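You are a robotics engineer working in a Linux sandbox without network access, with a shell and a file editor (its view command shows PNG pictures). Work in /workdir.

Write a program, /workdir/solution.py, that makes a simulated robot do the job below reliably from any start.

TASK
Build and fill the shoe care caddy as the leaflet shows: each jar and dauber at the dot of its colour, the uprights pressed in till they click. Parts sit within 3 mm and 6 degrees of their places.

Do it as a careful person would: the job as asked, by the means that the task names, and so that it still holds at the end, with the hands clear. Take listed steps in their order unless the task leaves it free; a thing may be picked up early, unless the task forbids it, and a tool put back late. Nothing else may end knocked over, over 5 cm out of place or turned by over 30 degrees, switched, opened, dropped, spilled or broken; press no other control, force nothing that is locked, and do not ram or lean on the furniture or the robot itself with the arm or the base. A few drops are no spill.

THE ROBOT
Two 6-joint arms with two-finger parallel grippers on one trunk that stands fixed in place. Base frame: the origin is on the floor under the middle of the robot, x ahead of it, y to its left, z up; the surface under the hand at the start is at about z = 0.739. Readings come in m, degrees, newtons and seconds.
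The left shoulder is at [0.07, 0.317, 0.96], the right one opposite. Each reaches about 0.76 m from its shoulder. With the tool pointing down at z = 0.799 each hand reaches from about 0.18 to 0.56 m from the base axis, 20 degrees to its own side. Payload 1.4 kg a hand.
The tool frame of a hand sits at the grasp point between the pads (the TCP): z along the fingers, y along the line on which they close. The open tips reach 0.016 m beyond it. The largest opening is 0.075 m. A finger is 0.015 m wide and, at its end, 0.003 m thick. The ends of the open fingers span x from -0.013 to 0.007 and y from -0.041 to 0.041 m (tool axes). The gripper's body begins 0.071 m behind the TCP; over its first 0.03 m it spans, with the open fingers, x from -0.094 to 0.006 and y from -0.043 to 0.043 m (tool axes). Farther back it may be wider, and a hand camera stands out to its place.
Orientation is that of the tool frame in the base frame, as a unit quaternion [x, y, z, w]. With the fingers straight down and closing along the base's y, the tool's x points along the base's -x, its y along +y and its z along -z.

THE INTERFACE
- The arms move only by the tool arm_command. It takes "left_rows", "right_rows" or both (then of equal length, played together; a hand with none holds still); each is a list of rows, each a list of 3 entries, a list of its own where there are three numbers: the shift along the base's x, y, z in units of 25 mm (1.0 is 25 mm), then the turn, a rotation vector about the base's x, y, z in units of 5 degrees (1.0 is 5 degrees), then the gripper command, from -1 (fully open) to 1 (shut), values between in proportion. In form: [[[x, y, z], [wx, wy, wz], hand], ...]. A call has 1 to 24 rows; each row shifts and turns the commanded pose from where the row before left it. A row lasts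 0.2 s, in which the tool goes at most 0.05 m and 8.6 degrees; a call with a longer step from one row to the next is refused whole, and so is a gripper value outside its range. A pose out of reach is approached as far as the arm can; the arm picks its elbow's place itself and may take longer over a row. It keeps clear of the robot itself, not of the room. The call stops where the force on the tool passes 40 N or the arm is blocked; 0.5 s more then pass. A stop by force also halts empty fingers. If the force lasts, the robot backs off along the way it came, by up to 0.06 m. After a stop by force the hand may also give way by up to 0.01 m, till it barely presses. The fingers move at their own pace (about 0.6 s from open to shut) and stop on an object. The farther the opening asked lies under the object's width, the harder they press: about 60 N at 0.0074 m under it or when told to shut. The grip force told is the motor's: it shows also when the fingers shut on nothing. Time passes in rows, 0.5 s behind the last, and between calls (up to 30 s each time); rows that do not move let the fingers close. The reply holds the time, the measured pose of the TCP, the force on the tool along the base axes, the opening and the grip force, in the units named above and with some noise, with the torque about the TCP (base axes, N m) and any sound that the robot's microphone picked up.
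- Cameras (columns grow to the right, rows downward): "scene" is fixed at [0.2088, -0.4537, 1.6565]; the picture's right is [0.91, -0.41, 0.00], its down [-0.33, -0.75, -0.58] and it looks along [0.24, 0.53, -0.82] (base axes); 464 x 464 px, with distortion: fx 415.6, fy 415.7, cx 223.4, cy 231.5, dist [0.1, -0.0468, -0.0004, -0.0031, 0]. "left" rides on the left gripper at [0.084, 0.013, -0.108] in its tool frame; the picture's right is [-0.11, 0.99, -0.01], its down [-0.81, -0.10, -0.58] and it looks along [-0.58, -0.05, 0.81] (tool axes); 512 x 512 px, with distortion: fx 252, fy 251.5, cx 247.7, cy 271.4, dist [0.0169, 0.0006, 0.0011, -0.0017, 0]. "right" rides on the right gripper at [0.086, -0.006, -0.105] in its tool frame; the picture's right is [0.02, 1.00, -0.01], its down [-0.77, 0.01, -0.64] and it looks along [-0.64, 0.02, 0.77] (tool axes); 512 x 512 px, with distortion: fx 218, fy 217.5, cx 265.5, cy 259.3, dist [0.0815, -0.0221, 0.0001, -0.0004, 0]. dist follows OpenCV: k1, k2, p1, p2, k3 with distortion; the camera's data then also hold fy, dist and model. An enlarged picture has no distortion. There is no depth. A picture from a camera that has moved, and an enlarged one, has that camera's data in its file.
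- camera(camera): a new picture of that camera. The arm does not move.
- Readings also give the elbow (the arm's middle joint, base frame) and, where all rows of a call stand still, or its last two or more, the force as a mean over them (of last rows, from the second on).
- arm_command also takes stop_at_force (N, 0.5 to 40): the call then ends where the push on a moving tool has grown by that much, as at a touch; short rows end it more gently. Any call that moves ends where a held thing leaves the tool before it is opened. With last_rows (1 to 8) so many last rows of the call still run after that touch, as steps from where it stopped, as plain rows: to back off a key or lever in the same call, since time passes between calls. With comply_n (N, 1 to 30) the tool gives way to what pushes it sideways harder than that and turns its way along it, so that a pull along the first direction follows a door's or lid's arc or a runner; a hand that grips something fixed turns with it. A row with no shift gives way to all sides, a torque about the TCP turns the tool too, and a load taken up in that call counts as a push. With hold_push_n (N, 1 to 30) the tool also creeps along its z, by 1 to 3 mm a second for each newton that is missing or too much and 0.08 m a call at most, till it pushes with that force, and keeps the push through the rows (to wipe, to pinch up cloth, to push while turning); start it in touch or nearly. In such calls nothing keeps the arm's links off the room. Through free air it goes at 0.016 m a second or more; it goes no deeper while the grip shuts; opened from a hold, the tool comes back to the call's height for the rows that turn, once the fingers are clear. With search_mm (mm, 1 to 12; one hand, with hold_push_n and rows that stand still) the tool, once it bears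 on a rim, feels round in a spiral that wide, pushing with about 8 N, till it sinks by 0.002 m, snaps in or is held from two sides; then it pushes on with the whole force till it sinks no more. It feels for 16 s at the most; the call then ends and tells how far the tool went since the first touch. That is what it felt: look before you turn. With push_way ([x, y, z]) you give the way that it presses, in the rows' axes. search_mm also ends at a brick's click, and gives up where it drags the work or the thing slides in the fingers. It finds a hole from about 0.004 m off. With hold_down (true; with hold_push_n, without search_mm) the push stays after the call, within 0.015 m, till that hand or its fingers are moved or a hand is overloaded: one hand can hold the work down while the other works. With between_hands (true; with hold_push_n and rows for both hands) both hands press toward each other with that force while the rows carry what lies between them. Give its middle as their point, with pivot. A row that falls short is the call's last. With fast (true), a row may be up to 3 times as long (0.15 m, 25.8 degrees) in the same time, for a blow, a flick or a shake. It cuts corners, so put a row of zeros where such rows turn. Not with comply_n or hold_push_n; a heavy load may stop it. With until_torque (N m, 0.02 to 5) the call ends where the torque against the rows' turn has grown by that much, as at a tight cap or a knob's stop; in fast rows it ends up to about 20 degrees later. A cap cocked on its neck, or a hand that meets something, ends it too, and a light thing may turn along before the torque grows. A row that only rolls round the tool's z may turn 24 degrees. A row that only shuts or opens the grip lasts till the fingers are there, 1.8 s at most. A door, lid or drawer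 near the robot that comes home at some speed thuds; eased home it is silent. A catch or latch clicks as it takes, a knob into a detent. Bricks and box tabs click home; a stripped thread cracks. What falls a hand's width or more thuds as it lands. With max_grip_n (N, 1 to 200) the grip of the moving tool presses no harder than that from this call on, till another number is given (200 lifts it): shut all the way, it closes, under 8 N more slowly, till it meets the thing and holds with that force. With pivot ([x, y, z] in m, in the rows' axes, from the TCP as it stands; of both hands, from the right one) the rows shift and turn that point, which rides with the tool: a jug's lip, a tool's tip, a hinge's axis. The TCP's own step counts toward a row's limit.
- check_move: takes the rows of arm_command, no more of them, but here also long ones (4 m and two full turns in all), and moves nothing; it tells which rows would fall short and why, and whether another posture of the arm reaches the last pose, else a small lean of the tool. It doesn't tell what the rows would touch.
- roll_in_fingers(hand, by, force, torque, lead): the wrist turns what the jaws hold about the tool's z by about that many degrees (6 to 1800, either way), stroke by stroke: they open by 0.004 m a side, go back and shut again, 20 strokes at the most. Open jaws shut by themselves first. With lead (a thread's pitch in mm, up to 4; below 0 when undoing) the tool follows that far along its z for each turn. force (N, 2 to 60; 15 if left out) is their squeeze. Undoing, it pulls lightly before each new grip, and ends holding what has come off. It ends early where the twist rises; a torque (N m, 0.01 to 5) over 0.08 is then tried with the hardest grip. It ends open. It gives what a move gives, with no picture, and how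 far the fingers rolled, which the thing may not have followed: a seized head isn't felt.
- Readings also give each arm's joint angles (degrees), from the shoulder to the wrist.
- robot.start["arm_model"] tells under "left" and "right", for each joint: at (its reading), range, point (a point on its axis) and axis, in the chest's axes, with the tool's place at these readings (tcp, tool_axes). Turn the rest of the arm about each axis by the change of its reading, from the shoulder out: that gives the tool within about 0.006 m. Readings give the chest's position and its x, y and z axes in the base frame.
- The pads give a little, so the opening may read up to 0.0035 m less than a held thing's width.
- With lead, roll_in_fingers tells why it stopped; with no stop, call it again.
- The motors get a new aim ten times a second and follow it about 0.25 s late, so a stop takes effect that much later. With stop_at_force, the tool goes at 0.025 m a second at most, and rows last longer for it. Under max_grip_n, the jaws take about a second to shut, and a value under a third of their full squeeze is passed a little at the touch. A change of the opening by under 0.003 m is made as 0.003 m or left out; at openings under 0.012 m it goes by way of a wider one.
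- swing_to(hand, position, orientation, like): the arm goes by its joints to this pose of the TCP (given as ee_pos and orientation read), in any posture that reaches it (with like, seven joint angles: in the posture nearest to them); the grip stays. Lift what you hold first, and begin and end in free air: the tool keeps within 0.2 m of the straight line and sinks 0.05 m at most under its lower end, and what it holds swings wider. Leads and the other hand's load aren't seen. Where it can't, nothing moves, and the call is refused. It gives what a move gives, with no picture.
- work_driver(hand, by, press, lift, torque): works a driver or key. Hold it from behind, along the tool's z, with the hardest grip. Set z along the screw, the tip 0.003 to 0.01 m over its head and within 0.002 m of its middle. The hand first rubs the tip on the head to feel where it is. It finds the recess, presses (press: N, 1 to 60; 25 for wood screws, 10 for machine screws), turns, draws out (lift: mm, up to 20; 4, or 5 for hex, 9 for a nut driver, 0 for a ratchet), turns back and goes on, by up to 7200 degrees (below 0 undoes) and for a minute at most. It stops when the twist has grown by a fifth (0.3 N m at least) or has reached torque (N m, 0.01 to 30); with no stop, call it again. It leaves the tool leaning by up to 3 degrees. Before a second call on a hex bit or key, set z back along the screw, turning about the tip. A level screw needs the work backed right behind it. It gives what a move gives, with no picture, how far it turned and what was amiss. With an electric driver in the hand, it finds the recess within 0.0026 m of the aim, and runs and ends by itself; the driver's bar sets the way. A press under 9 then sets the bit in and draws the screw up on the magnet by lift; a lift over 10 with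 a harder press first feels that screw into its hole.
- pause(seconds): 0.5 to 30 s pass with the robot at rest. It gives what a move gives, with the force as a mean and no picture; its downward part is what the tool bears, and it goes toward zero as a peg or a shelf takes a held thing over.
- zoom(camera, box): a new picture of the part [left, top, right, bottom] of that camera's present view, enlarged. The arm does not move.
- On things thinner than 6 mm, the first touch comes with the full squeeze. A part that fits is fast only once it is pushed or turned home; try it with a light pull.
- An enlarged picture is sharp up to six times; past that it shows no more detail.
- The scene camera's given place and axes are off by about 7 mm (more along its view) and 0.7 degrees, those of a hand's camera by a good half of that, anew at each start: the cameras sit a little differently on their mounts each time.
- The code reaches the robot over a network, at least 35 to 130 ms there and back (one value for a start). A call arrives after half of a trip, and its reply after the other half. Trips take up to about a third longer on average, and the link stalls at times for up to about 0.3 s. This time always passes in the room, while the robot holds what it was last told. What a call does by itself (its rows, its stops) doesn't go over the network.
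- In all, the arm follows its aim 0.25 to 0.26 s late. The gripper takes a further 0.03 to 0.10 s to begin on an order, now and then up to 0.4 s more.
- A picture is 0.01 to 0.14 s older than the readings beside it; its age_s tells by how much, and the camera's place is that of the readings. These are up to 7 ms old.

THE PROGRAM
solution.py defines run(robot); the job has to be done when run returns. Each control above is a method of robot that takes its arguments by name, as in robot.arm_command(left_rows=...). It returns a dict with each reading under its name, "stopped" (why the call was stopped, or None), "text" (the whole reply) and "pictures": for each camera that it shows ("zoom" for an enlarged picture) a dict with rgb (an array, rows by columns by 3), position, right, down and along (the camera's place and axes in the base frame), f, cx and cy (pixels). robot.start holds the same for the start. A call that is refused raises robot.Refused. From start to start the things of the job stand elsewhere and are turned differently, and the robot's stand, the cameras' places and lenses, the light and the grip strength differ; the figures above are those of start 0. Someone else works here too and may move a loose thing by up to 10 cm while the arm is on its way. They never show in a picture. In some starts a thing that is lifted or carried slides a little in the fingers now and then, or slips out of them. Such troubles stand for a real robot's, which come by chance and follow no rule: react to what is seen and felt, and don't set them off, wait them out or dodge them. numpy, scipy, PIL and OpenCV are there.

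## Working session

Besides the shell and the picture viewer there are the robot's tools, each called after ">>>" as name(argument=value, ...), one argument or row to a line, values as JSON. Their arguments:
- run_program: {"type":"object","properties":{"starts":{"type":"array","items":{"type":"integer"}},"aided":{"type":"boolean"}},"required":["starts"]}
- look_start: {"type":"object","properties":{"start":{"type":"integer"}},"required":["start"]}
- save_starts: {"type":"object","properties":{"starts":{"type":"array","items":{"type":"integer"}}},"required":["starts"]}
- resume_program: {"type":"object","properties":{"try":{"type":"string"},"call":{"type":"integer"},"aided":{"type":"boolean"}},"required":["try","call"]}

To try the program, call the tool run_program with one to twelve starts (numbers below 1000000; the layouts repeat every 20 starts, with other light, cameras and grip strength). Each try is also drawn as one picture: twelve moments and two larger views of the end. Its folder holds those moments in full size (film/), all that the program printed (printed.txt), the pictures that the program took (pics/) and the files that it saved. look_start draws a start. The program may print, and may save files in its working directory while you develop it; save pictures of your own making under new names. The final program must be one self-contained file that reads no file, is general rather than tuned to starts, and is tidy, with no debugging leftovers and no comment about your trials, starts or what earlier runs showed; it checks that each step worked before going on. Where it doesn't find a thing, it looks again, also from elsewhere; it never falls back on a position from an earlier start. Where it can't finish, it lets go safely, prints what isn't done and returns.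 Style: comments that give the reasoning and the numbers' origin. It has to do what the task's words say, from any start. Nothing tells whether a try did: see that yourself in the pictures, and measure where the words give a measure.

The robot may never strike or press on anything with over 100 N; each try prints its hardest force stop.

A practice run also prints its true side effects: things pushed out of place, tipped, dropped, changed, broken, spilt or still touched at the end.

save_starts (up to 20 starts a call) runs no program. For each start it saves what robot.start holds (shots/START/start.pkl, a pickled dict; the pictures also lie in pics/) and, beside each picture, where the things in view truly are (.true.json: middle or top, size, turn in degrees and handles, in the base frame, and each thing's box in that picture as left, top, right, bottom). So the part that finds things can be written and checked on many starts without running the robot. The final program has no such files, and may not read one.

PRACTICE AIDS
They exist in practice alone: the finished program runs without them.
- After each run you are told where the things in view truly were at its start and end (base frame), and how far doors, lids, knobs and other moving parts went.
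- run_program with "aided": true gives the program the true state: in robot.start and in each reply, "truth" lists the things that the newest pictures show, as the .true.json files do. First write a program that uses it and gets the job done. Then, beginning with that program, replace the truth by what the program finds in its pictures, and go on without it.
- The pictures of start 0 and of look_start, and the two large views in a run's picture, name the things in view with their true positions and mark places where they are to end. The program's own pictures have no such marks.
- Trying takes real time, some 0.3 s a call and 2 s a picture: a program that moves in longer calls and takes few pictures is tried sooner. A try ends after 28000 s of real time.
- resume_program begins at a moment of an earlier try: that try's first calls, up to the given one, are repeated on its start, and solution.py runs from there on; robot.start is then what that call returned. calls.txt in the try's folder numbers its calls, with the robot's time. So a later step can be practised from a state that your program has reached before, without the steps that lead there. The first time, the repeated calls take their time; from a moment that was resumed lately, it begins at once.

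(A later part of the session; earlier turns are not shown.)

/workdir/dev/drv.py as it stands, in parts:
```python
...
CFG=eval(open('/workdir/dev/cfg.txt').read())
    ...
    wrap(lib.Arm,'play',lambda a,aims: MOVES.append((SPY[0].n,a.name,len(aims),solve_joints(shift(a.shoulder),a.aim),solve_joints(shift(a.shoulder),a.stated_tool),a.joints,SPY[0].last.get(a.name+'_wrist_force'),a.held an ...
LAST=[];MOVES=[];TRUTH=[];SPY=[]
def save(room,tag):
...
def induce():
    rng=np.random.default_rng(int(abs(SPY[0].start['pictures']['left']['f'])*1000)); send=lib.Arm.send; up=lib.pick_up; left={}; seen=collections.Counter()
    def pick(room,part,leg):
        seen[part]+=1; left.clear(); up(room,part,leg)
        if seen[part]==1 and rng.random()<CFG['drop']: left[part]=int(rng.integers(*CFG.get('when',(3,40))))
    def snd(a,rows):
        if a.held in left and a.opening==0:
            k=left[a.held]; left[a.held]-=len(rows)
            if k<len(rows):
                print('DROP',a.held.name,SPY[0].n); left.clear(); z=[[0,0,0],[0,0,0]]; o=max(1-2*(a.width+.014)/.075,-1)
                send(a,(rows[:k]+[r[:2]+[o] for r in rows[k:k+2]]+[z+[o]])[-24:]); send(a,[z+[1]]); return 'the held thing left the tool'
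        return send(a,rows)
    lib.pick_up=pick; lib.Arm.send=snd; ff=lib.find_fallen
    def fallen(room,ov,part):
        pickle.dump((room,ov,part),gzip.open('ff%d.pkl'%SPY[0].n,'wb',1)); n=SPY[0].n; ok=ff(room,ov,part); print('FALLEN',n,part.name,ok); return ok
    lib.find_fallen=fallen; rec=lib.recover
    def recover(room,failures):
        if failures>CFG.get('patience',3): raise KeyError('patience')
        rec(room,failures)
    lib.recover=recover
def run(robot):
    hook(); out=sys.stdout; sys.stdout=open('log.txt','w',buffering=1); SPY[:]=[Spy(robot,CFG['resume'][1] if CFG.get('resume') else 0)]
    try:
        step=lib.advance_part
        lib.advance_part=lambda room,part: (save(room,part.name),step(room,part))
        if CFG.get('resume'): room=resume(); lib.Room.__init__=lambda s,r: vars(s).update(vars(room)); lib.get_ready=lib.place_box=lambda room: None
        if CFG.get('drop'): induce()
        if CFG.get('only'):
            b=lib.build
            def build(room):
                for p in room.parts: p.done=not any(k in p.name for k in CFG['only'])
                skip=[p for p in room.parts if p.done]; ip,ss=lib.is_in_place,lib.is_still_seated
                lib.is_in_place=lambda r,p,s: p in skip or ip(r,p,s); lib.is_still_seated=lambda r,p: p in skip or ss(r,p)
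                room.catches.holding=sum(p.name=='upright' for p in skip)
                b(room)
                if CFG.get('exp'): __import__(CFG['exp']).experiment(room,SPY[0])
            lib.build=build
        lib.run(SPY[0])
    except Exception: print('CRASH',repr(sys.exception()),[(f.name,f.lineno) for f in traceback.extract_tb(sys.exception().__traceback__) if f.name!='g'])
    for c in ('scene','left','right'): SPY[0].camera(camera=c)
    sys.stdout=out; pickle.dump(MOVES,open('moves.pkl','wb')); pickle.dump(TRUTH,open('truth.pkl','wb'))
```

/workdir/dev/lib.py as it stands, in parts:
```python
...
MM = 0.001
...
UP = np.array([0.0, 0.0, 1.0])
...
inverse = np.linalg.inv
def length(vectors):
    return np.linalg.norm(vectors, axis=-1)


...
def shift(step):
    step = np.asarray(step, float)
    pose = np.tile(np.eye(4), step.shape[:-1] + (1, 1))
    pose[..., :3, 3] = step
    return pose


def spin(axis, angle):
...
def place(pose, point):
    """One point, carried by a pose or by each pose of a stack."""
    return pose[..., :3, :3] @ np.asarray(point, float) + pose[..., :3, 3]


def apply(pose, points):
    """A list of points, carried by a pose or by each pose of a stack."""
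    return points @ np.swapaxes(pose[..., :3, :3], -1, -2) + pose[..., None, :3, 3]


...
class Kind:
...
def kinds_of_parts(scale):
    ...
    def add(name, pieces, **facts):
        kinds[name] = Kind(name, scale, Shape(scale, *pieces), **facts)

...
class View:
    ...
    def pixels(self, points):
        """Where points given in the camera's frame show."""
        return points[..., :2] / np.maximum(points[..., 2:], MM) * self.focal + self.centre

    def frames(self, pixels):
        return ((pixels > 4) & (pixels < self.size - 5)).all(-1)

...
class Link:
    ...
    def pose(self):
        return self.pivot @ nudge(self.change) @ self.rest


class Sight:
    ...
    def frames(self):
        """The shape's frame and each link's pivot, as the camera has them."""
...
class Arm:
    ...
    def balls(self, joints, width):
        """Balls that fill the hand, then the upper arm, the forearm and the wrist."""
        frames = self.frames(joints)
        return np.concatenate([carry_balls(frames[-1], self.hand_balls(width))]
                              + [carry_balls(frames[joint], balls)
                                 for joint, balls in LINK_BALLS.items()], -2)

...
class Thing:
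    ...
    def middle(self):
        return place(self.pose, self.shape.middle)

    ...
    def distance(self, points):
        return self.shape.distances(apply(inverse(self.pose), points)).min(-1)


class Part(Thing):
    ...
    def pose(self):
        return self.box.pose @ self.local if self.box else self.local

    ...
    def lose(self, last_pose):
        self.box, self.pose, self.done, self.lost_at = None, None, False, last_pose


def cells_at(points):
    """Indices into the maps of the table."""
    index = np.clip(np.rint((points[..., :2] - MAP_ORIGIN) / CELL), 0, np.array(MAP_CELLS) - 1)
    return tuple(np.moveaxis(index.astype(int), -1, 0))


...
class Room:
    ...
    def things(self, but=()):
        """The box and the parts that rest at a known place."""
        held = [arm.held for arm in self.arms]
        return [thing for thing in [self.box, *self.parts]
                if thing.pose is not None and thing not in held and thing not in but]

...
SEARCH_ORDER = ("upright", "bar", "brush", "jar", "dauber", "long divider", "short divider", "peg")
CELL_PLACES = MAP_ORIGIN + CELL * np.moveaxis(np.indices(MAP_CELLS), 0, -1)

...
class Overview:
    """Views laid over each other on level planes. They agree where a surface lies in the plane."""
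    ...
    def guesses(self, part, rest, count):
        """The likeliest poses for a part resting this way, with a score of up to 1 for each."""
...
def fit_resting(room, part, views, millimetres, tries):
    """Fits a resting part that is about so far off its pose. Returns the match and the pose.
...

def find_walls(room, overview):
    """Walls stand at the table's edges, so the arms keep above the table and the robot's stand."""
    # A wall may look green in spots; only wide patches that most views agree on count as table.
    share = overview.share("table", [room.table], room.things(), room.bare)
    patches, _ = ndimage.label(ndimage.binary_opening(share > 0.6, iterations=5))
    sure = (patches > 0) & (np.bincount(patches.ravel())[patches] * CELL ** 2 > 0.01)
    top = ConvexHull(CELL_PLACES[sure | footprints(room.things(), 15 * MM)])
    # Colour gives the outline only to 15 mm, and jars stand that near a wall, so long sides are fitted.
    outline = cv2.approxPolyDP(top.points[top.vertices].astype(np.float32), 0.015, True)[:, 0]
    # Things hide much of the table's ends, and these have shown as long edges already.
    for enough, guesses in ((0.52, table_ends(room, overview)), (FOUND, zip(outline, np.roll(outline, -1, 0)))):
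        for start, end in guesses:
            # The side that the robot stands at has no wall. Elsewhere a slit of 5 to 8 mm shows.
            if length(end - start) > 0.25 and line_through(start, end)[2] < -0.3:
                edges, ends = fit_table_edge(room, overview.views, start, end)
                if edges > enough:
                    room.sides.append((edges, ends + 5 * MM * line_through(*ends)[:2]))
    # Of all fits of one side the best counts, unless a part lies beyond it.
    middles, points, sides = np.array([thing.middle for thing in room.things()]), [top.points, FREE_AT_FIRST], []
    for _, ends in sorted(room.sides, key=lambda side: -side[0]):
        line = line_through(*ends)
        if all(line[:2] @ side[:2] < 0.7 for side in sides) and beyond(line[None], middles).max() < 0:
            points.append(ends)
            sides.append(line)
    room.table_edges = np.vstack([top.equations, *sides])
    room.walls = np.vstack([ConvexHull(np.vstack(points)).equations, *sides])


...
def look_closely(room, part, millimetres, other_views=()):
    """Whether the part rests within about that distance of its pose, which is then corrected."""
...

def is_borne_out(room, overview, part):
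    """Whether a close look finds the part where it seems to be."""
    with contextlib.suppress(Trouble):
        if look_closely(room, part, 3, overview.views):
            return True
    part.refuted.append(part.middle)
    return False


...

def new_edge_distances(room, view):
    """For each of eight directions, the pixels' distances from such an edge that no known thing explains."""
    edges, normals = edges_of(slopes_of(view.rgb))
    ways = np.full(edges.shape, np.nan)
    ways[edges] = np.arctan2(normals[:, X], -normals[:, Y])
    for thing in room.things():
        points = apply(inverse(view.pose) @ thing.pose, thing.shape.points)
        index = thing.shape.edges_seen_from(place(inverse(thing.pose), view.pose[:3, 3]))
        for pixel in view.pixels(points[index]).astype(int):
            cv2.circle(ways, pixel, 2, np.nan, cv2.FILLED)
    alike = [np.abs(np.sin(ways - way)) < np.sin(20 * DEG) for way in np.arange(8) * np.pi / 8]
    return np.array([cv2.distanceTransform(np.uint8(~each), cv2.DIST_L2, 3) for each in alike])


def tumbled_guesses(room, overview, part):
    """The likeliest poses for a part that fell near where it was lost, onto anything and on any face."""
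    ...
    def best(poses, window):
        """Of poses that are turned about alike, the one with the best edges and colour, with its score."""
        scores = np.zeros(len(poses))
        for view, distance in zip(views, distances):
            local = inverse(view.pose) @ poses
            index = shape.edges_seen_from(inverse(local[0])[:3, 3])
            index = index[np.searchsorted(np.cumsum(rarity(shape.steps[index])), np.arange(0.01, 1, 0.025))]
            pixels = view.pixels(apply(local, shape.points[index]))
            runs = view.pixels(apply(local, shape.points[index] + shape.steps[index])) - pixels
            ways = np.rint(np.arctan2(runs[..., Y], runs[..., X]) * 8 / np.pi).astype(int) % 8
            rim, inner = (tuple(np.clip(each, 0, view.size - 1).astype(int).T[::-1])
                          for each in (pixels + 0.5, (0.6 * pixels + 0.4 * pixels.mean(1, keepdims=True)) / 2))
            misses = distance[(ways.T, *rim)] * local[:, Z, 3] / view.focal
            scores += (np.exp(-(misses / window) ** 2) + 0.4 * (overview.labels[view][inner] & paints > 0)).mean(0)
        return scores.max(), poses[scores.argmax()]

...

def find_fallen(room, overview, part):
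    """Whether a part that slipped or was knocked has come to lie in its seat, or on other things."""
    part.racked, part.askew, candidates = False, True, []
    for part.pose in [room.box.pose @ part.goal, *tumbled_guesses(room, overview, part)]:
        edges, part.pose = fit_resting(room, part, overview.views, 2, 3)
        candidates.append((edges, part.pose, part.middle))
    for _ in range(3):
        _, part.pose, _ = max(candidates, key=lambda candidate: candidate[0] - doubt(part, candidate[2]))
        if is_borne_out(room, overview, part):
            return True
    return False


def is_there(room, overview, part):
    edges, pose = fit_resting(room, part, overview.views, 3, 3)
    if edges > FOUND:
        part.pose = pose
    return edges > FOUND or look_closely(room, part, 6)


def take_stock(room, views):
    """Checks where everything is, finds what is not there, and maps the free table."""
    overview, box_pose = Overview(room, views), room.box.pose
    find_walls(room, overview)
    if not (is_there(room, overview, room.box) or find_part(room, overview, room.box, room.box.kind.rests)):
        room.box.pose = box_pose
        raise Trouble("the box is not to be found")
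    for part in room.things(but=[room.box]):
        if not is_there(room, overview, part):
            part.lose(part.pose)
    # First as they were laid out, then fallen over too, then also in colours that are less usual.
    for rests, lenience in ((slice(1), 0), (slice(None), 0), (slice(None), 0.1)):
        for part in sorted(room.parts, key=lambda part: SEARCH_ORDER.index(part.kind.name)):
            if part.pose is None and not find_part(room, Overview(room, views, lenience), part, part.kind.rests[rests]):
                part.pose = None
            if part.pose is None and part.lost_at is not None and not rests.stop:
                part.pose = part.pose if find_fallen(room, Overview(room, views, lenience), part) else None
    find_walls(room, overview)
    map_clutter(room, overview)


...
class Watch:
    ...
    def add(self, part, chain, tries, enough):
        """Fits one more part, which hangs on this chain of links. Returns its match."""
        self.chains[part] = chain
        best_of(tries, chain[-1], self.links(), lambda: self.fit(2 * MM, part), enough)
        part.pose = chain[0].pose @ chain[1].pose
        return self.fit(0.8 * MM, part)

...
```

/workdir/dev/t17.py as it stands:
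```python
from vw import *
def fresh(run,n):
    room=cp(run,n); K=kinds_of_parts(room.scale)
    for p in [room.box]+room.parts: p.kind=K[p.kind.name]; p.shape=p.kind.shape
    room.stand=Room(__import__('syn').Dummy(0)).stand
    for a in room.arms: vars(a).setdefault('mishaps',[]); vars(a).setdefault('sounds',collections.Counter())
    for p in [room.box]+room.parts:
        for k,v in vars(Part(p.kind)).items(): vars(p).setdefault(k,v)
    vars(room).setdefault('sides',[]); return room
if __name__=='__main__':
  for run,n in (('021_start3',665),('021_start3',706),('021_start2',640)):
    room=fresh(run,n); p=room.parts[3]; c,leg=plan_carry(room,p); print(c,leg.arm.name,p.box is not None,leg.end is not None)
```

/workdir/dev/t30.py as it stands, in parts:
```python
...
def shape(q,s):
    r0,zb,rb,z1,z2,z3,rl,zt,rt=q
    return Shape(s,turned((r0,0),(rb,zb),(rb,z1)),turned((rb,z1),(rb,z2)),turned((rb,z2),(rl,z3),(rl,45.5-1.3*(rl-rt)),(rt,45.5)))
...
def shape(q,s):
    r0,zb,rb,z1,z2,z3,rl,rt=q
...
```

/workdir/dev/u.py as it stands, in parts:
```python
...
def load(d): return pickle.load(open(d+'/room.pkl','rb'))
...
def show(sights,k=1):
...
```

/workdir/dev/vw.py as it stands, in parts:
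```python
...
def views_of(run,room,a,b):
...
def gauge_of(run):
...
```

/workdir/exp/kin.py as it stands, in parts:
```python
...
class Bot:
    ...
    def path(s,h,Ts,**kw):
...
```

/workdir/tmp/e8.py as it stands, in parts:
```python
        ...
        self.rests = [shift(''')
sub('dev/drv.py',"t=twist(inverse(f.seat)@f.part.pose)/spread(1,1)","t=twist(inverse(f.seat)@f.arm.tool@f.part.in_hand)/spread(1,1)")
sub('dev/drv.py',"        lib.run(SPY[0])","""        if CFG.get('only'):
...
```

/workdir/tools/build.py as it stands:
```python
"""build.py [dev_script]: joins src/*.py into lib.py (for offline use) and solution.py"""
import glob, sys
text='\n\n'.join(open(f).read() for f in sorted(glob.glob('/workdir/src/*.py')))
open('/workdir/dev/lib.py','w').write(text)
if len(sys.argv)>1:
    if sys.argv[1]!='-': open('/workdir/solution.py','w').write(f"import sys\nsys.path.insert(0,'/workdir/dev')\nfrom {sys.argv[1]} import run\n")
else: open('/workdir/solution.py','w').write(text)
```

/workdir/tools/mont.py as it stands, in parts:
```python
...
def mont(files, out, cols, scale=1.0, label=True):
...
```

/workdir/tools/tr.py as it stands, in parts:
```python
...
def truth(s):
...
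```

>>> run_program(
  starts=[60,61],
  aided=true,
)

```text
start 60: the program ran to its end; ended at 954 s after 387 calls; force stops 0; side effects: none; picture: runs/035_start60/film.png
truly, at the start (base frame, m): caddy box middle [0.378, 0.208, 0.758], turned -174.0 degrees; long divider middle [0.431, -0.074, 0.759], turned -118.0 degrees; short divider middle [0.348, -0.05, 0.759], turned 152.0 degrees; short divider middle [0.385, -0.069, 0.759], turned 152.0 degrees; shine brush middle [0.682, -0.233, 0.763], turned -178.0 degrees; handle bar middle [0.641, 0.178, 0.747], turned -98.0 degrees; black cream jar middle [0.569, 0.565, 0.763], turned 86.0 degrees; black cream dauber middle [0.406, 0.426, 0.796], turned -102.0 degrees; brown cream jar middle [0.615, 0.459, 0.763], turned -103.0 degrees; brown cream dauber middle [0.407, 0.484, 0.796], turned -92.0 degrees; red cream jar middle [0.282, 0.511, 0.763], turned -123.0 degrees; red cream dauber middle [0.405, 0.368, 0.796], turned 56.0 degrees; peg middle [0.55, 0.019, 0.752], turned -63.0 degrees; peg middle [0.572, -0.024, 0.752], turned -63.0 degrees; upright middle [0.476, 0.472, 0.824], turned -89.0 degrees; upright middle [0.474, 0.377, 0.824], turned -90.0 degrees
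truly, at the end (base frame, m): caddy box middle [0.378, 0.208, 0.758], turned -174.0 degrees; long divider middle [0.402, 0.229, 0.767], turned 177.0 degrees; short divider middle [0.347, -0.049, 0.759], turned 152.0 degrees; short divider middle [0.385, -0.069, 0.759], turned 152.0 degrees; shine brush middle [0.682, -0.233, 0.763], turned -178.0 degrees; handle bar middle [0.641, 0.178, 0.747], turned -98.0 degrees; black cream jar middle [0.569, 0.565, 0.763], turned 86.0 degrees; black cream dauber middle [0.406, 0.426, 0.796], turned -102.0 degrees; brown cream jar middle [0.615, 0.459, 0.763], turned -103.0 degrees; brown cream dauber middle [0.407, 0.484, 0.796], turned -92.0 degrees; red cream jar middle [0.282, 0.511, 0.763], turned -123.0 degrees; red cream dauber middle [0.405, 0.368, 0.796], turned 56.0 degrees; peg middle [0.55, 0.019, 0.752], turned -63.0 degrees; peg middle [0.572, -0.024, 0.752], turned -63.0 degrees; upright middle [0.476, 0.472, 0.824], turned -89.0 degrees; upright middle [0.474, 0.377, 0.824], turned -90.0 degrees

start 61: the program ran to its end; ended at 872 s after 377 calls; force stops 0; side effects: none; picture: runs/035_start61/film.png
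truly, at the start (base frame, m): caddy box middle [0.427, 0.195, 0.759], turned -11.0 degrees; long divider middle [0.418, -0.138, 0.76], turned -128.0 degrees; short divider middle [0.355, -0.089, 0.76], turned 142.0 degrees; short divider middle [0.387, -0.114, 0.76], turned -39.0 degrees; shine brush middle [0.38, -0.285, 0.763], turned 9.0 degrees; handle bar middle [0.626, 0.277, 0.749], turned 81.0 degrees; black cream jar middle [0.558, 0.591, 0.763], turned -75.0 degrees; black cream dauber middle [0.453, 0.395, 0.795], turned -53.0 degrees; brown cream jar middle [0.61, 0.493, 0.763], turned -37.0 degrees; brown cream dauber middle [0.436, 0.446, 0.795], turned -169.0 degrees; red cream jar middle [0.364, 0.578, 0.763], turned -92.0 degrees; red cream dauber middle [0.469, 0.343, 0.795], turned -106.0 degrees; peg middle [0.635, -0.059, 0.753], turned -86.0 degrees; peg middle [0.639, -0.108, 0.753], turned -86.0 degrees; upright middle [0.5, 0.457, 0.82], turned 108.0 degrees; upright middle [0.527, 0.372, 0.82], turned -73.0 degrees
truly, at the end (base frame, m): caddy box middle [0.342, 0.05, 0.759], turned 27.0 degrees; long divider middle [0.336, 0.037, 0.778], turned -150.0 degrees; short divider middle [0.355, -0.089, 0.76], turned 142.0 degrees; short divider middle [0.386, -0.113, 0.76], turned -39.0 degrees; shine brush middle [0.38, -0.285, 0.763], turned 9.0 degrees; handle bar middle [0.626, 0.277, 0.749], turned 81.0 degrees; black cream jar middle [0.558, 0.591, 0.763], turned -75.0 degrees; black cream dauber middle [0.453, 0.395, 0.795], turned -53.0 degrees; brown cream jar middle [0.61, 0.493, 0.763], turned -37.0 degrees; brown cream dauber middle [0.436, 0.446, 0.795], turned -169.0 degrees; red cream jar middle [0.364, 0.578, 0.763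], turned -92.0 degrees; red cream dauber middle [0.469, 0.343, 0.795], turned -106.0 degrees; peg middle [0.635, -0.059, 0.753], turned -86.0 degrees; peg middle [0.639, -0.108, 0.753], turned -86.0 degrees; upright middle [0.5, 0.457, 0.82], turned 108.0 degrees; upright middle [0.527, 0.372, 0.82], turned -73.0 degrees
```

```bash
cd /workdir && ALL=1 N=1100 tools/L 035 | grep -v "^[a-z]"; ls runs/035_start60 | grep -v "^r0\|^w0" | tr '\n' ' '; cat tools/P
```

```text
035_start60 ...............{BOX 188 10.7 [8.4 8.6]} |196di L1.2 {DROP long divider 218} {left arm was stopped: the held thing left the tool.} (lodi67) (lodi50) (lodi51) (lodi71) |274di Linf {noway long divider to its place.} |312di Linf {noway long divider to its place.} (lodi62) (lodi50) (lodi64) (lodi60) (lodi71) |384di Linf {noway long divider to its place.} {CRASH KeyError('patience') [('run', 85), ('run', 2885), ('build', 2855), ('recover', 65)]}
035_start61 ...............{BOX 668 23.0 [11.11.1]} .|235di R1.0 {DROP long divider 254} {right arm was stopped: the held thing left the tool.} (lodi33) .|300di Linf {noway long divider to its place.} (lodi0) (lodi45) (lodi55) (lodi56) (lodi45) (lodi56) (lodi41) {CRASH IndexError('index 260 is out of bounds for axis 1 with size 256') [('run', 85), ('run', 2885), ('build', 2855), ('recover', 66), ('recover', 2824), ('look_everywhere', 1939), ('take_stock', 1927), ('fallen', 62), ('find_fallen', 1894), ('tumbled_guesses'}
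calls.txt cp196.pkl cp274.pkl cp312.pkl cp384.pkl film film.png log.txt moves.pkl pics printed.txt solution.py truth.pkl #!/usr/bin/env python3
"""P run scale cols n...: montage of the pictures (or wN / rN overlays, or fN film frames) of these calls"""
import sys,glob,cv2
sys.path.insert(0,'/workdir/tools'); from mont import mont
d=glob.glob('/workdir/runs/'+sys.argv[1])[0]; calls=[l.split() for l in open(d+'/calls.txt')]
pics=[int(c[0]) for c in calls if c[0].isdigit() and c[-1] in('zoom','camera')]
ims=[]
for a in sys.argv[4:]:
    if a[0] in 'wr': f=min(glob.glob(d+'/%s[0-9]*.jpg'%a[0]),key=lambda f:abs(int(f[-8:-4])-int(a[1:])))
    elif a[0]=='f': f=sorted(glob.glob(d+'/film/*'))[int(a[1:])]
    else: f=min(glob.glob(d+'/pics/*.png'),key=lambda f:abs(int(f.split('/')[-1].split('_')[0])-int(a)))
    ims.append(cv2.putText(cv2.imread(f),f.split('/')[-1][:5],(4,24),0,.8,(0,255,255),2))
mont(ims,'/workdir/tmp/a.png',int(sys.argv[3]),float(sys.argv[2]))
```

```bash
cd /workdir && python - <<'E'
import sys,glob,cv2
sys.path.insert(0,'tools'); from mont import mont
ims=[]
for r,n in (('035_start60',274),('035_start61',300)):
    d='runs/'+r; f=min(glob.glob(d+'/r[0-9]*.jpg'),key=lambda f:abs(int(f[-8:-4])-n))
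    for k in (1,0): ims.append(cv2.imread(min(glob.glob(d+'/pics/*.png'),key=lambda f:abs(int(f.split('/')[-1].split('_')[0])-(n-2*k)))))
mont(ims,'tmp/a.png',4,0.6)
E
grep -n "CLOSE long" runs/035_start6*/log.txt | cut -d/ -f2,3 | head -20
```

```text
035_start60/log.txt:11:CLOSE long divider 0.95 [-0. -0.  0.]
035_start60/log.txt:23:CLOSE long divider 0.67 [-2.  1. -0.]
035_start60/log.txt:24:CLOSE long divider 0.5 [ 1.  5. -0.]
035_start60/log.txt:25:CLOSE long divider 0.51 [-0. -9. -0.]
035_start60/log.txt:26:CLOSE long divider 0.71 [-0. -3. -0.]
035_start60/log.txt:33:CLOSE long divider 0.62 [ 2.  9. -0.]
035_start60/log.txt:34:CLOSE long divider 0.5 [ -2. -12.   0.]
035_start60/log.txt:35:CLOSE long divider 0.64 [-0. -2. -1.]
035_start60/log.txt:36:CLOSE long divider 0.6 [-0. -0.  0.]
035_start60/log.txt:37:CLOSE long divider 0.71 [ 2.  0. -0.]
035_start61/log.txt:11:CLOSE long divider 0.93 [-1. -0.  0.]
035_start61/log.txt:26:CLOSE long divider 0.33 [ 5. -3.  0.]
035_start61/log.txt:27:CLOSE long divider 0.88 [-1. -4. -1.]
035_start61/log.txt:31:CLOSE long divider 0 [ 0.  0. -0.]
035_start61/log.txt:32:CLOSE long divider 0.45 [-10.   0.  -1.]
035_start61/log.txt:33:CLOSE long divider 0.55 [-1.  1.  0.]
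035_start61/log.txt:34:CLOSE long divider 0.56 [-5.  0.  1.]
035_start61/log.txt:35:CLOSE long divider 0.45 [-5. -2.  1.]
035_start61/log.txt:36:CLOSE long divider 0.56 [-5.  8. -1.]
035_start61/log.txt:37:CLOSE long divider 0.41 [-13.  -4.  -0.]
```

View /workdir/tmp/a.png

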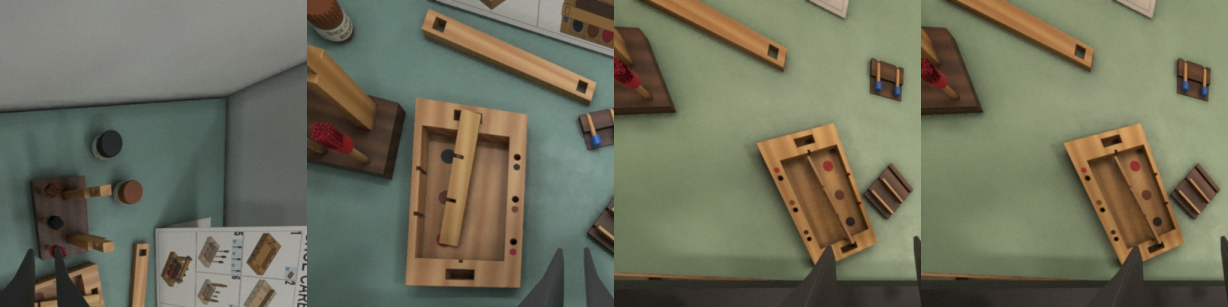

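```bash
cd /workdir/dev && cat vw.py | cut -c1-260 && python - <<'E'
from t17 import *
for r,n in (('035_start60',274),('035_start60',384),('035_start61',300)):
    room=fresh(r,n); p=room.parts[0]; print(p.middle.round(3),p.racked,p.pose[:3,2].round(2),room.table)
E
```

```text
"""views_of(run, room, a, b): the views of calls a..b, rebuilt from pics and moves"""
from mv import *
import json
def views_of(run,room,a,b):
    d='/workdir/runs/'+run; calls=[l.split() for l in open(d+'/calls.txt')]
    zs=[int(c[0]) for c in calls if c[0].isdigit() and c[-1]=='zoom']
    fs=sorted(glob.glob(d+'/pics/*_zoom.png'),key=lambda f:int(f.split('/')[-1].split('_')[0]))
    M=pickle.load(open(d+'/moves.pkl','rb')); out=[]
    for n,f in zip(zs,fs):
        if not a<=n<=b: continue
        p=json.load(open(f[:-3]+'json')); p['rgb']=cv2.imread(f)[:,:,::-1].copy()
        for arm in room.arms:
            m=[m for m in M if m[0]<=n and m[1]==arm.name][-1]; arm.joints=m[5]; arm.width=m[8]; arm.stated_tool=arm.stated(m[4]); arm.aim=arm.stated(m[3])
        arm=min(room.arms,key=lambda arm:length((arm.stated_tool@arm.stated_mount)[:3,3]-p['position']))
        v=View(p,arm); v.call=n; out.append(v)
    import collections
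    C=collections.Counter((v.focal,*v.centre) for v in out)
    for v in out: v.wide=C[(v.focal,*v.centre)]>2 and v.focal>300
    return out
def truth_at(run,n):
    T=pickle.load(open('/workdir/runs/'+run+'/truth.pkl','rb')); out={}
    for k,L in T:
        if k>n: break
        for t in L: out[t['name'],tuple(np.round(np.array(t['centre'])/.01))]=t
    return list(out.values())
def first_cp(run): return min(int(f.split('cp')[-1][:-4]) for f in glob.glob(f'/workdir/runs/{run}/cp*.pkl'))
def tpose(t): return shift(t['centre'])@spin(Z,t['yaw']*DEG)
def gauge_of(run):
    n=first_cp(run); room=cp(run,n); T=pickle.load(open('/workdir/runs/'+run+'/truth.pkl','rb'))
    b=[t for k,L in T if k<=n for t in L if t['name']=='caddy box'][-1]
    return room.box.pose@shift(room.box.shape.middle)@inverse(tpose(b))
[ 0.17 -0.06  0.76] True [ 0.06 -0.05  1.  ] 0.7397165165587827
[0.33 0.29 0.76] True [ 0.01 -0.01  1.  ] 0.7397165165587827
[0.3  0.11 0.76] True [-0.01  0.03  1.  ] 0.739553533160485
```

```bash
cd /workdir && cat > tmp/e.py <<'E'
import sys; sys.path.insert(0,'tools'); from ed import *
cut('60','def is_borne_out','def new_edge_distances','''def level_candidates(room, overview, part, rests):
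    """The places on the table or in a rack that the overview suggests for a part."""
    for rest in rests:
        part.racked, part.askew = rest is part.kind.rests[0], False
        # Colour does not tell how a standing upright is turned, nor which way round the box is.
        unclear = {"upright": range(0, 180, 30), "box": (0, 180)} if rest[Z, Z] > 0.9 else {}
        turns = spin(Z, np.radians(unclear.get(part.kind.name, [0])))
        for colour, guess in overview.guesses(part, rest, 4 + min(len(part.refuted), 4)):
            fits = []
            for part.pose in guess @ turns:
                fits.append(fit_resting(room, part, overview.views, 3, 1 + 2 // len(turns)))
            edges, part.pose = max(fits, key=lambda each: each[0])
            # Once the racks are mapped, a part can stand in one only there.
            rackless = part.racked and part.kind.rack and part.lost_at is not None and not room.racks[cells_at(part.middle)]
            if not (rackless or runs_into_another(room, part)):
                # The kit is laid out round its box; far things are more likely to be something else.
                yield Candidate(colour + edges - 0.5 * length(part.middle - room.box.middle), part.pose, part.racked, False)


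def runs_into_another(room, part):
    points = apply(part.pose, part.kind.balls[:, :3])
    return any(np.percentile(thing.distance(points), 5) < -3 * MM for thing in room.things([part]))


''')
sub('60','''CELL_PLACES = MAP''','''Candidate = collections.namedtuple("Candidate", "score pose racked askew")
CELL_PLACES = MAP''')
cut('60','def find_fallen','def is_there','''def askew_candidates(room, overview, part):
    """A part that slipped or was knocked may have come to lie in its seat, or on other things."""
    part.racked, part.askew = False, True
    for index, part.pose in enumerate([room.box.pose @ part.goal, *tumbled_guesses(room, overview, part)]):
        edges, part.pose = fit_resting(room, part, overview.views, 2, 3)
        if index == 0 or not runs_into_another(room, part):
            # 0.45 is about what colour and nearness add to the score of a part found on the table.
            yield Candidate(0.45 + edges, part.pose, False, True)


def find_part(room, overview, part, rests):
    """Whether a close look bears out one of the likeliest places for the part."""
    candidates, looks = list(level_candidates(room, overview, part, rests)), 3
    if part.lost_at is not None:
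        candidates, looks = [*candidates, *askew_candidates(room, overview, part)], 5

    def promise(candidate):
        middle = place(candidate.pose, part.shape.middle)
        return candidate.score - 0.15 * sum(length(middle - other) < 0.02 for other in part.refuted)

    for _ in range(min(looks, len(candidates))):
        candidates.sort(key=promise)
        _, part.pose, part.racked, part.askew = candidates.pop()
        with contextlib.suppress(Trouble):
            if look_closely(room, part, 3, overview.views):
                return True
        part.refuted.append(part.middle)
    return False


''')
cut('60','''    for rests, lenience in ((slice(1), 0)''','''    find_walls(room, overview)
    map_clutter''','''    for fallen, lenience in ((False, 0), (True, 0), (True, 0.1)):
        for part in sorted(room.parts, key=lambda part: SEARCH_ORDER.index(part.kind.name)):
            rests = part.kind.rests if fallen or part.lost_at is not None else part.kind.rests[:1]
            if part.pose is None and not find_part(room, Overview(room, views, lenience), part, rests):
                part.pose = None
''')
cut('60','''            rim, inner = (tuple(''','''        return scores.max()''','''            pixels = np.clip(pixels, 0, view.size - 1).T[::-1]
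            inner = 0.6 * pixels + 0.4 * pixels.mean(1, keepdims=True)
            misses = distance[(ways.T, *np.rint(pixels).astype(int))] * local[:, Z, 3] / view.focal
            painted = overview.labels[view][tuple(inner.astype(int) // 2)] & paints > 0
            scores += (np.exp(-(misses / window) ** 2) + 0.4 * painted).mean(0)
''')
cut('dev/drv.py','''; ff=lib.find_fallen''','; rec=lib.recover','''; ff=lib.find_part; saved=set()
    def fallen(room,ov,part,rests):
        n=SPY[0].n; new=part.lost_at is not None and part.lost_at.tobytes() not in saved
        if new: saved.add(part.lost_at.tobytes()); pickle.dump((room,ov,part),gzip.open('ff%d.pkl'%n,'wb',1))
        ok=ff(room,ov,part,rests)
        if part.lost_at is not None: print('FALLEN',n,ok and (part.askew,(part.middle*1000).round()))
        return ok
    lib.find_part=fallen''')
E
python tmp/e.py && python tools/build.py drv && cat > dev/t50.py <<'E'
"""offline test of the tumbled search: t50 run:a:b (old runs) or run prefix (ff*.pkl)"""
from t17 import *
from u import show
def cases(args):
    for a in args:
        if ':' in a:
            run,c,x,y=a.split(':'); room=fresh(run,int(c)); M=pickle.load(open('/workdir/runs/%s/moves.pkl'%run,'rb'))
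            m=[m for m in M if m[7] and m[0]<int(y)][-1]; arm=[q for q in room.arms if q.name==m[1]][0]; part=room.parts[0]
            V=[v for v in views_of(run,room,0,int(y)) if v.wide and v.call>int(x)]
            part.lose(shift(arm.frames(m[5])[-1][:3,3])); yield run,int(y),room,Overview(room,V),part
        else:
            for f in sorted(glob.glob('/workdir/runs/%s'%(a if '/' in a else a+'*/ff*.pkl'))):
                room,ov,part=pickle.load(gzip.open(f,'rb')); K=kinds_of_parts(room.scale)
                for p in [room.box]+room.parts: p.kind=K[p.kind.name]; p.shape=p.kind.shape
                yield f.split('/')[3],int(f.split('ff')[-1][:-4]),room,ov,part
def true_middles(run,n,part):
    T=pickle.load(open('/workdir/runs/'+run+'/truth.pkl','rb')); G=gauge_of(run)
    return np.array([place(G,t['centre']) for k,L in T if n-25<k<=n for t in L if t['name'].endswith(part.kind.name) and (part.colour or '') in t['name']]+[np.zeros(3)])
if __name__=='__main__':
  ims=[]; fit0=lib.fit; last=[]
  def fit1(s,*a): last[:]=s; return fit0(s,*a)
  lib.fit=fit1
  for run,n,room,ov,part in cases(sys.argv[1:]):
    tm=true_middles(run,n,part); t=time.time()
    C=sorted(askew_candidates(room,ov,part),key=lambda c:-c.score); t=time.time()-t
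    D=sorted(level_candidates(room,ov,part,part.kind.rests),key=lambda c:-c.score)
    f=lambda C:' '.join('%d/%d'%(100*c.score,1000*length(tm-place(c.pose,part.shape.middle)).min()) for c in C)
    print(run[-3:],n,part.name,f(C[:6]),'| level',f(D[:3]),'%.0fs'%t)
    _,part.pose,part.racked,part.askew=max(C+D,key=lambda c:c.score); fit_resting(room,part,ov.views,1,1)
    s=last[0]; c=s.view.pixels(apply(inverse(s.view.pose),part.middle[None]))[0]; ims.append(cv2.getRectSubPix(show([s])[0],(250,250),tuple(map(float,c*len(show([s])[0])/512))))
  mont(ims,'/workdir/tmp/a.png',6,1)
E
cd dev && grep -n "def show" -A8 u.py | cut -c1-200; head -5 mv.py | cut -c1-200; cat ../tools/mont.py | head -12 | cut -c1-200; timeout 500 python t50.py 035_start60:196:222:262 035_start61:235:258:294
```

```text
13:def show(sights,k=1):
14-    ims={}
15-    for s in sights:
16-        im=ims.setdefault(s.view,bgr(s.view,k)); dots(im,s.view.pixels(apply(s.frames()[0],s.points)),[(255,255,0) if f>.5 else (255,0,255) for f in s.found],k)
17-    return list(ims.values())
18-def mapimg(x): return cv2.cvtColor((np.clip(x,0,1)*255).astype(np.uint8),cv2.COLOR_GRAY2BGR)
"""mv.py run [a b]: moves of these calls, or those where the lead first grew large"""
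from u import *
import gzip
def cp(run,n):
    f=max((f for f in glob.glob(f'/workdir/runs/{run}/cp*.pkl') if int(f.split('cp')[-1][:-4])<=n),key=lambda f:int(f.split('cp')[-1][:-4]),default=None) or min(glob.glob(f'/workdir/runs/{run}/cp*.pkl
import sys, cv2, numpy as np
def mont(files, out, cols, scale=1.0, label=True):
    ims=[]
    for f in files:
        im=cv2.imread(f) if isinstance(f,str) else f
        if scale!=1: im=cv2.resize(im,None,fx=scale,fy=scale,interpolation=cv2.INTER_CUBIC if scale>1 else cv2.INTER_AREA)
        if label and isinstance(f,str): cv2.putText(im,'/'.join(f.split('/')[-3::2]),(3,12),0,0.4,(0,255,255),1)
        ims.append(im)
    h=max(i.shape[0] for i in ims); w=max(i.shape[1] for i in ims)
    rows=(len(ims)+cols-1)//cols
    M=np.zeros((rows*h,cols*w,3),np.uint8)
    for k,im in enumerate(ims):
t60 262 long divider 126/1 125/1 102/8 84/84 83/71 82/80 | level 97/749 96/838 95/786 15s
t61 294 long divider 123/0 122/1 121/0 120/3 111/1 111/0 | level 64/481 61/646 58/452 16s
```

```bash
cd /workdir && cat > tmp/e.py <<'E'
import sys; sys.path.insert(0,'tools'); from ed import *
sub('dev/drv.py',"""raise KeyError('patience')
""","""
            p=next(p for p in room.parts if not p.done); print('GIVE UP',p.name); p.done=True; SKIP.append(p); room.catches.holding+=p.name=='upright'
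            if len(SKIP)>CFG.get('skips',1): raise KeyError('patience')
""")
sub('dev/drv.py',"""        rec(room,failures)
""","""        try: rec(room,failures)
        finally:
            for p in SKIP: p.done=True
""")
sub('dev/drv.py',"LAST=[];","SKIP=[];LAST=[];")
cut('dev/drv.py',"                skip=[p for p","                room.catches.holding=sum","                SKIP[:]=skip=[p for p in room.parts if p.done]; CFG['skips']=len(skip)+2\n")
sub('dev/drv.py',"""        if CFG.get('drop'): induce()
""","""        if CFG.get('drop'): induce()
        ss=lib.is_still_seated; lib.is_still_seated=lambda r,p: p in SKIP or ss(r,p)
""")
E
python tmp/e.py
```

```text
(no output)
```

>>> run_program(
  starts=[60,61],
  aided=true,
)

```text
start 60: the program ran to its end; ended at 2341 s after 1379 calls; force stops 2, the hardest at 44 N; side effects: caddy short is still touched; picture: runs/036_start60/film.png
truly, at the start (base frame, m): caddy box middle [0.378, 0.208, 0.758], turned -174.0 degrees; long divider middle [0.431, -0.074, 0.759], turned -118.0 degrees; short divider middle [0.348, -0.05, 0.759], turned 152.0 degrees; short divider middle [0.385, -0.069, 0.759], turned 152.0 degrees; shine brush middle [0.682, -0.233, 0.763], turned -178.0 degrees; handle bar middle [0.641, 0.178, 0.747], turned -98.0 degrees; black cream jar middle [0.569, 0.565, 0.763], turned 86.0 degrees; black cream dauber middle [0.406, 0.426, 0.796], turned -102.0 degrees; brown cream jar middle [0.615, 0.459, 0.763], turned -103.0 degrees; brown cream dauber middle [0.407, 0.484, 0.796], turned -92.0 degrees; red cream jar middle [0.282, 0.511, 0.763], turned -123.0 degrees; red cream dauber middle [0.405, 0.368, 0.796], turned 56.0 degrees; peg middle [0.55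, 0.019, 0.752], turned -63.0 degrees; peg middle [0.572, -0.024, 0.752], turned -63.0 degrees; upright middle [0.476, 0.472, 0.824], turned -89.0 degrees; upright middle [0.474, 0.377, 0.824], turned -90.0 degrees
truly, at the end (base frame, m): caddy box middle [0.384, 0.199, 0.758], turned -173.0 degrees; long divider middle [0.382, 0.207, 0.762], turned -173.0 degrees; short divider middle [0.344, 0.232, 0.792], turned -174.0 degrees; short divider middle [0.323, 0.227, 0.75], turned -21.0 degrees; shine brush middle [0.682, -0.233, 0.763], turned -178.0 degrees; handle bar middle [0.641, 0.178, 0.747], turned -98.0 degrees; brown cream jar middle [0.615, 0.459, 0.763], turned -103.0 degrees; brown cream dauber middle [0.407, 0.484, 0.796], turned -92.0 degrees; red cream jar middle [0.282, 0.511, 0.763], turned -123.0 degrees; peg middle [0.55, 0.019, 0.752], turned -63.0 degrees; peg middle [0.572, -0.024, 0.752], turned -63.0 degrees; upright middle [0.474, 0.377, 0.824], turned -90.0 degrees; dauber holder middle [0.449, 0.425, 0.752], turned -91.0 degrees; divider holder middle [0.382, -0.068, 0.746], turned -119.0 degrees; peg rest middle [0.562, -0.002, 0.745], turned -63.0 degrees

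start 61: the program ran to its end; ended at 2640 s after 1345 calls; force stops 0; side effects: none; picture: runs/036_start61/film.png
truly, at the start (base frame, m): caddy box middle [0.427, 0.195, 0.759], turned -11.0 degrees; long divider middle [0.418, -0.138, 0.76], turned -128.0 degrees; short divider middle [0.355, -0.089, 0.76], turned 142.0 degrees; short divider middle [0.387, -0.114, 0.76], turned -39.0 degrees; shine brush middle [0.38, -0.285, 0.763], turned 9.0 degrees; handle bar middle [0.626, 0.277, 0.749], turned 81.0 degrees; black cream jar middle [0.558, 0.591, 0.763], turned -75.0 degrees; black cream dauber middle [0.453, 0.395, 0.795], turned -53.0 degrees; brown cream jar middle [0.61, 0.493, 0.763], turned -37.0 degrees; brown cream dauber middle [0.436, 0.446, 0.795], turned -169.0 degrees; red cream jar middle [0.364, 0.578, 0.763], turned -92.0 degrees; red cream dauber middle [0.469, 0.343, 0.795], turned -106.0 degrees; peg middle [0.635, -0.059, 0.753], turned -86.0 degrees; peg middle [0.639, -0.108, 0.753], turned -86.0 degrees; upright middle [0.5, 0.457, 0.82], turned 108.0 degrees; upright middle [0.527, 0.372, 0.82], turned -73.0 degrees
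truly, at the end (base frame, m): caddy box middle [0.325, 0.07, 0.759], turned 35.0 degrees; long divider middle [0.33, 0.064, 0.763], turned -145.0 degrees; short divider middle [0.318, 0.021, 0.763], turned 34.0 degrees; short divider middle [0.373, 0.059, 0.763], turned 34.0 degrees; shine brush middle [0.311, 0.089, 0.771], turned -146.0 degrees; handle bar middle [0.626, 0.277, 0.749], turned 81.0 degrees; black cream jar middle [0.293, -0.001, 0.771], turned -40.0 degrees; black cream dauber middle [0.369, 0.317, 0.754], turned -104.0 degrees; brown cream jar middle [0.348, 0.037, 0.771], turned -90.0 degrees; brown cream dauber middle [0.436, 0.446, 0.795], turned -169.0 degrees; red cream jar middle [0.371, 0.23, 0.765], turned -54.0 degrees; red cream dauber middle [0.475, 0.34, 0.795], turned -106.0 degrees; peg middle [0.635, -0.059, 0.753], turned -86.0 degrees; peg middle [0.639, -0.108, 0.753], turned -86.0 degrees; upright middle [0.5, 0.457, 0.82], turned 108.0 degrees; upright middle [0.528, 0.372, 0.82], turned -73.0 degrees
```

```bash
cd /workdir && sed -i "s/    if not os.environ.get('ALL')/    text=re.sub(r'\\\\{\\\\w+ arm was stopped: the held thing left the tool.?\\\\}','{lost}',text)\n    if not os.environ.get('ALL')/" tools/L && ALL=1 N=2500 tools/L 036 | grep -v "^[a-z]"
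```

```text
036_start60 ...............{BOX 191 10.7 [8.7 8.7]} |190di L1.2 {DROP long divider 210} {lost} .{FALLEN 245 (True, array([369., 219., 767.]))} |250di Linf {HANDOVER [np.float64(10.6)] [0.7 inf] [0.7 3.1]} |281di Linf {noway long divider to its place.} |299di Linf {noway long divider to its place.} (lodi28) .{FALLEN 353 (False, array([ 306., -320., 756.]))} |358di R4.9via .|382di L1.2 |435di L1.2 {DROP short divider 449} {lost} |469di L3.7 {Trouble: something holds the left hand back.} .|506di L5.1via {!! 511 row 6 (left hand): the force on the tool passed its limit} {left arm was stopped: row 6 (left hand): the force on the tool p} {!! 516 row 5 (left hand): the force on the tool passed its limit} {left arm was stopped: row 5 (left hand): the force on the tool p} {GIVE UP short divider} |538di L2.1 {!! 540 heard: thud} {DROP short divider 565} {lost} (shdi39) (shdi39) (shdi48) (shdi57) (shdi49) (shdi50) {FALLEN 593 False} .{FALLEN 616 (True, array([418., 292., 741.]))} |622di L4.2 {short divider hangs up short of its seat.} |833di L6.5via .|850di L2.8 {short divider hangs up short of its seat.} (shdi78) |1149di L4.8 {short divider hangs up short of its seat.} {GIVE UP short divider} {CRASH KeyError('patience') [('run', 93), ('run', 2891), ('build', 2861), ('recover', 71)]}
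036_start61 ...............{BOX 649 23.4 [11.5 11.6]} .|227di R1.0 {DROP long divider 239} {lost} .{FALLEN 272 (True, array([333., 56., 776.]))} |277di L0.8 |376di R1.3 {DROP short divider 389} {lost} .{FALLEN 423 (False, array([362., -38., 743.]))} |427di Linf {HANDOVER [np.float64(10.4)] [7.4 inf] [0.5 0.6]} |461di R1.0 |499di R1.1 {DROP short divider 518} {lost} .{FALLEN 552 (True, array([378., 65., 773.]))} |557di L1.2 |622br R2.9 {DROP brush 635} {lost} .{FALLEN 670 (True, array([439., -43., 767.]))} |676br Linf {HANDOVER [np.float64(8.3), np.float64(6.1)] [1.1 0.8] [1.4 3.4]} |714br L2.2 (SEATED 0.75 [-0.7 -3.1.1 -3.3 0.2 -0.2]) |753ja L6.2 .|783ja L2.2 {DROP black jar 796} {!! 797 heard: thud} {lost} (blja75) {FALLEN 829 (True, array([400., 84., 779.]))} |834ja Linf {HANDOVER [np.float64(7.6)] [4.5 inf] [1.2 1.2]} {black jar is not where it was.} |878ja Linf {noway black jar to its place.} .|931ja Linf {HANDOVER [np.float64(4.8)] [0.4 inf] [1.2 1.1]} |955ja R1.8 |978ja L2.8 {DROP brown jar 996} {lost} (shdi78) .{FALLEN 1036 (True, array([367., 36., 773.]))} |1041ja Linf {HANDOVER [np.float64(7.1), np.float64(12.3)] [1.5 1.5] [1.3 1.4]} |1070ja R2.0 |1099ja L2.0 {DROP red jar 1112} {lost} ...{FALLEN 1156 (True, array([383., 229., 764.]))} |1160ja Linf {HANDOVER [] [0.8 inf] [1.3 1.5]} {noway red jar to its place.} |1195ja Linf {HANDOVER [] [0.8 inf] [1.3 1.5]} {noway red jar to its place.} |1236ja Linf {HANDOVER [] [0.8 inf] [1.3 1.5]} {noway red jar to its place.} {GIVE UP red jar} |1276da L0.9 {DROP black dauber 1289} {lost} ..{FALLEN 1329 (False, array([383., 315., 751.]))} |1333da L5.7 {left arm was stopped: out of reach.} {left arm was stopped: out of reach.} {left arm was stopped: out of reach.} {GIVE UP black dauber} {CRASH KeyError('patience') [('run', 93),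 ('run', 2891), ('build', 2861), ('recover', 71)]}
```

```bash
cd /workdir && tools/L 036_start60 435 520 | cut -c1-110 | grep -v "^ [0-9]" | head -24; cd dev; python mv.py 036_start61 1333 1345 | cut -c1-170; cd ..; tools/P 036_start60 0.5 5 r469 r506 r616 r622 r1149
```

```text
CHECKPOINT 435 short divider cpu 287
PLAN 1.2 left False
LAST LOOK 0.98 [-0.4 -0.3 0.7 0.3 0.2 -0.1]
GRASP 4.2 5.0
DROP short divider 449
Trouble: the left arm was stopped: the held thing left the tool.
CHECKPOINT 469 short divider cpu 295
PLAN 3.7 left False
Trouble: something holds the left hand back.
CLOSE red jar 0.93 [-2. 1. 0.]
CHECKPOINT 506 short divider cpu 312
PLAN 5.1 left True
!! 511 stopped in row 6 (left hand): the force on the tool passed its limit at 44 N (the readings are from aft
Trouble: the left arm was stopped: stopped in row 6 (left hand): the force on the tool passed its limit at 44 
!! 516 stopped in row 5 (left hand): the force on the tool passed its limit at 44 N (the readings are from aft
Trouble: the left arm was stopped: stopped in row 5 (left hand): the force on the tool passed its limit at 44 
GIVE UP short divider
036_start61
1336 l 33 q 14 3 74 -24 -18 22 lead 0 0 0 0 0 0 F1  arms 504 2 -9 stand 16 8 tcp 328 333 794
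1337 l 1 q 14 3 74 -24 -18 23 lead 0 0 0 0 0 0 F1  arms 504 2 -9 stand 17 8 tcp 327 332 793
1339 l 6 q 14 3 74 -24 -18 23 lead 0 0 0 0 0 0 F1  arms 504 2 -9 stand 16 8 tcp 327 331 794
1340 l 1 q 14 3 74 -25 -18 23 lead 0 0 0 0 0 0 F1  arms 504 2 -9 stand 15 8 tcp 327 331 794
1342 l 6 q 14 3 74 -25 -18 23 lead 0 0 0 0 0 0 F1  arms 504 2 -9 stand 15 8 tcp 327 331 794
```

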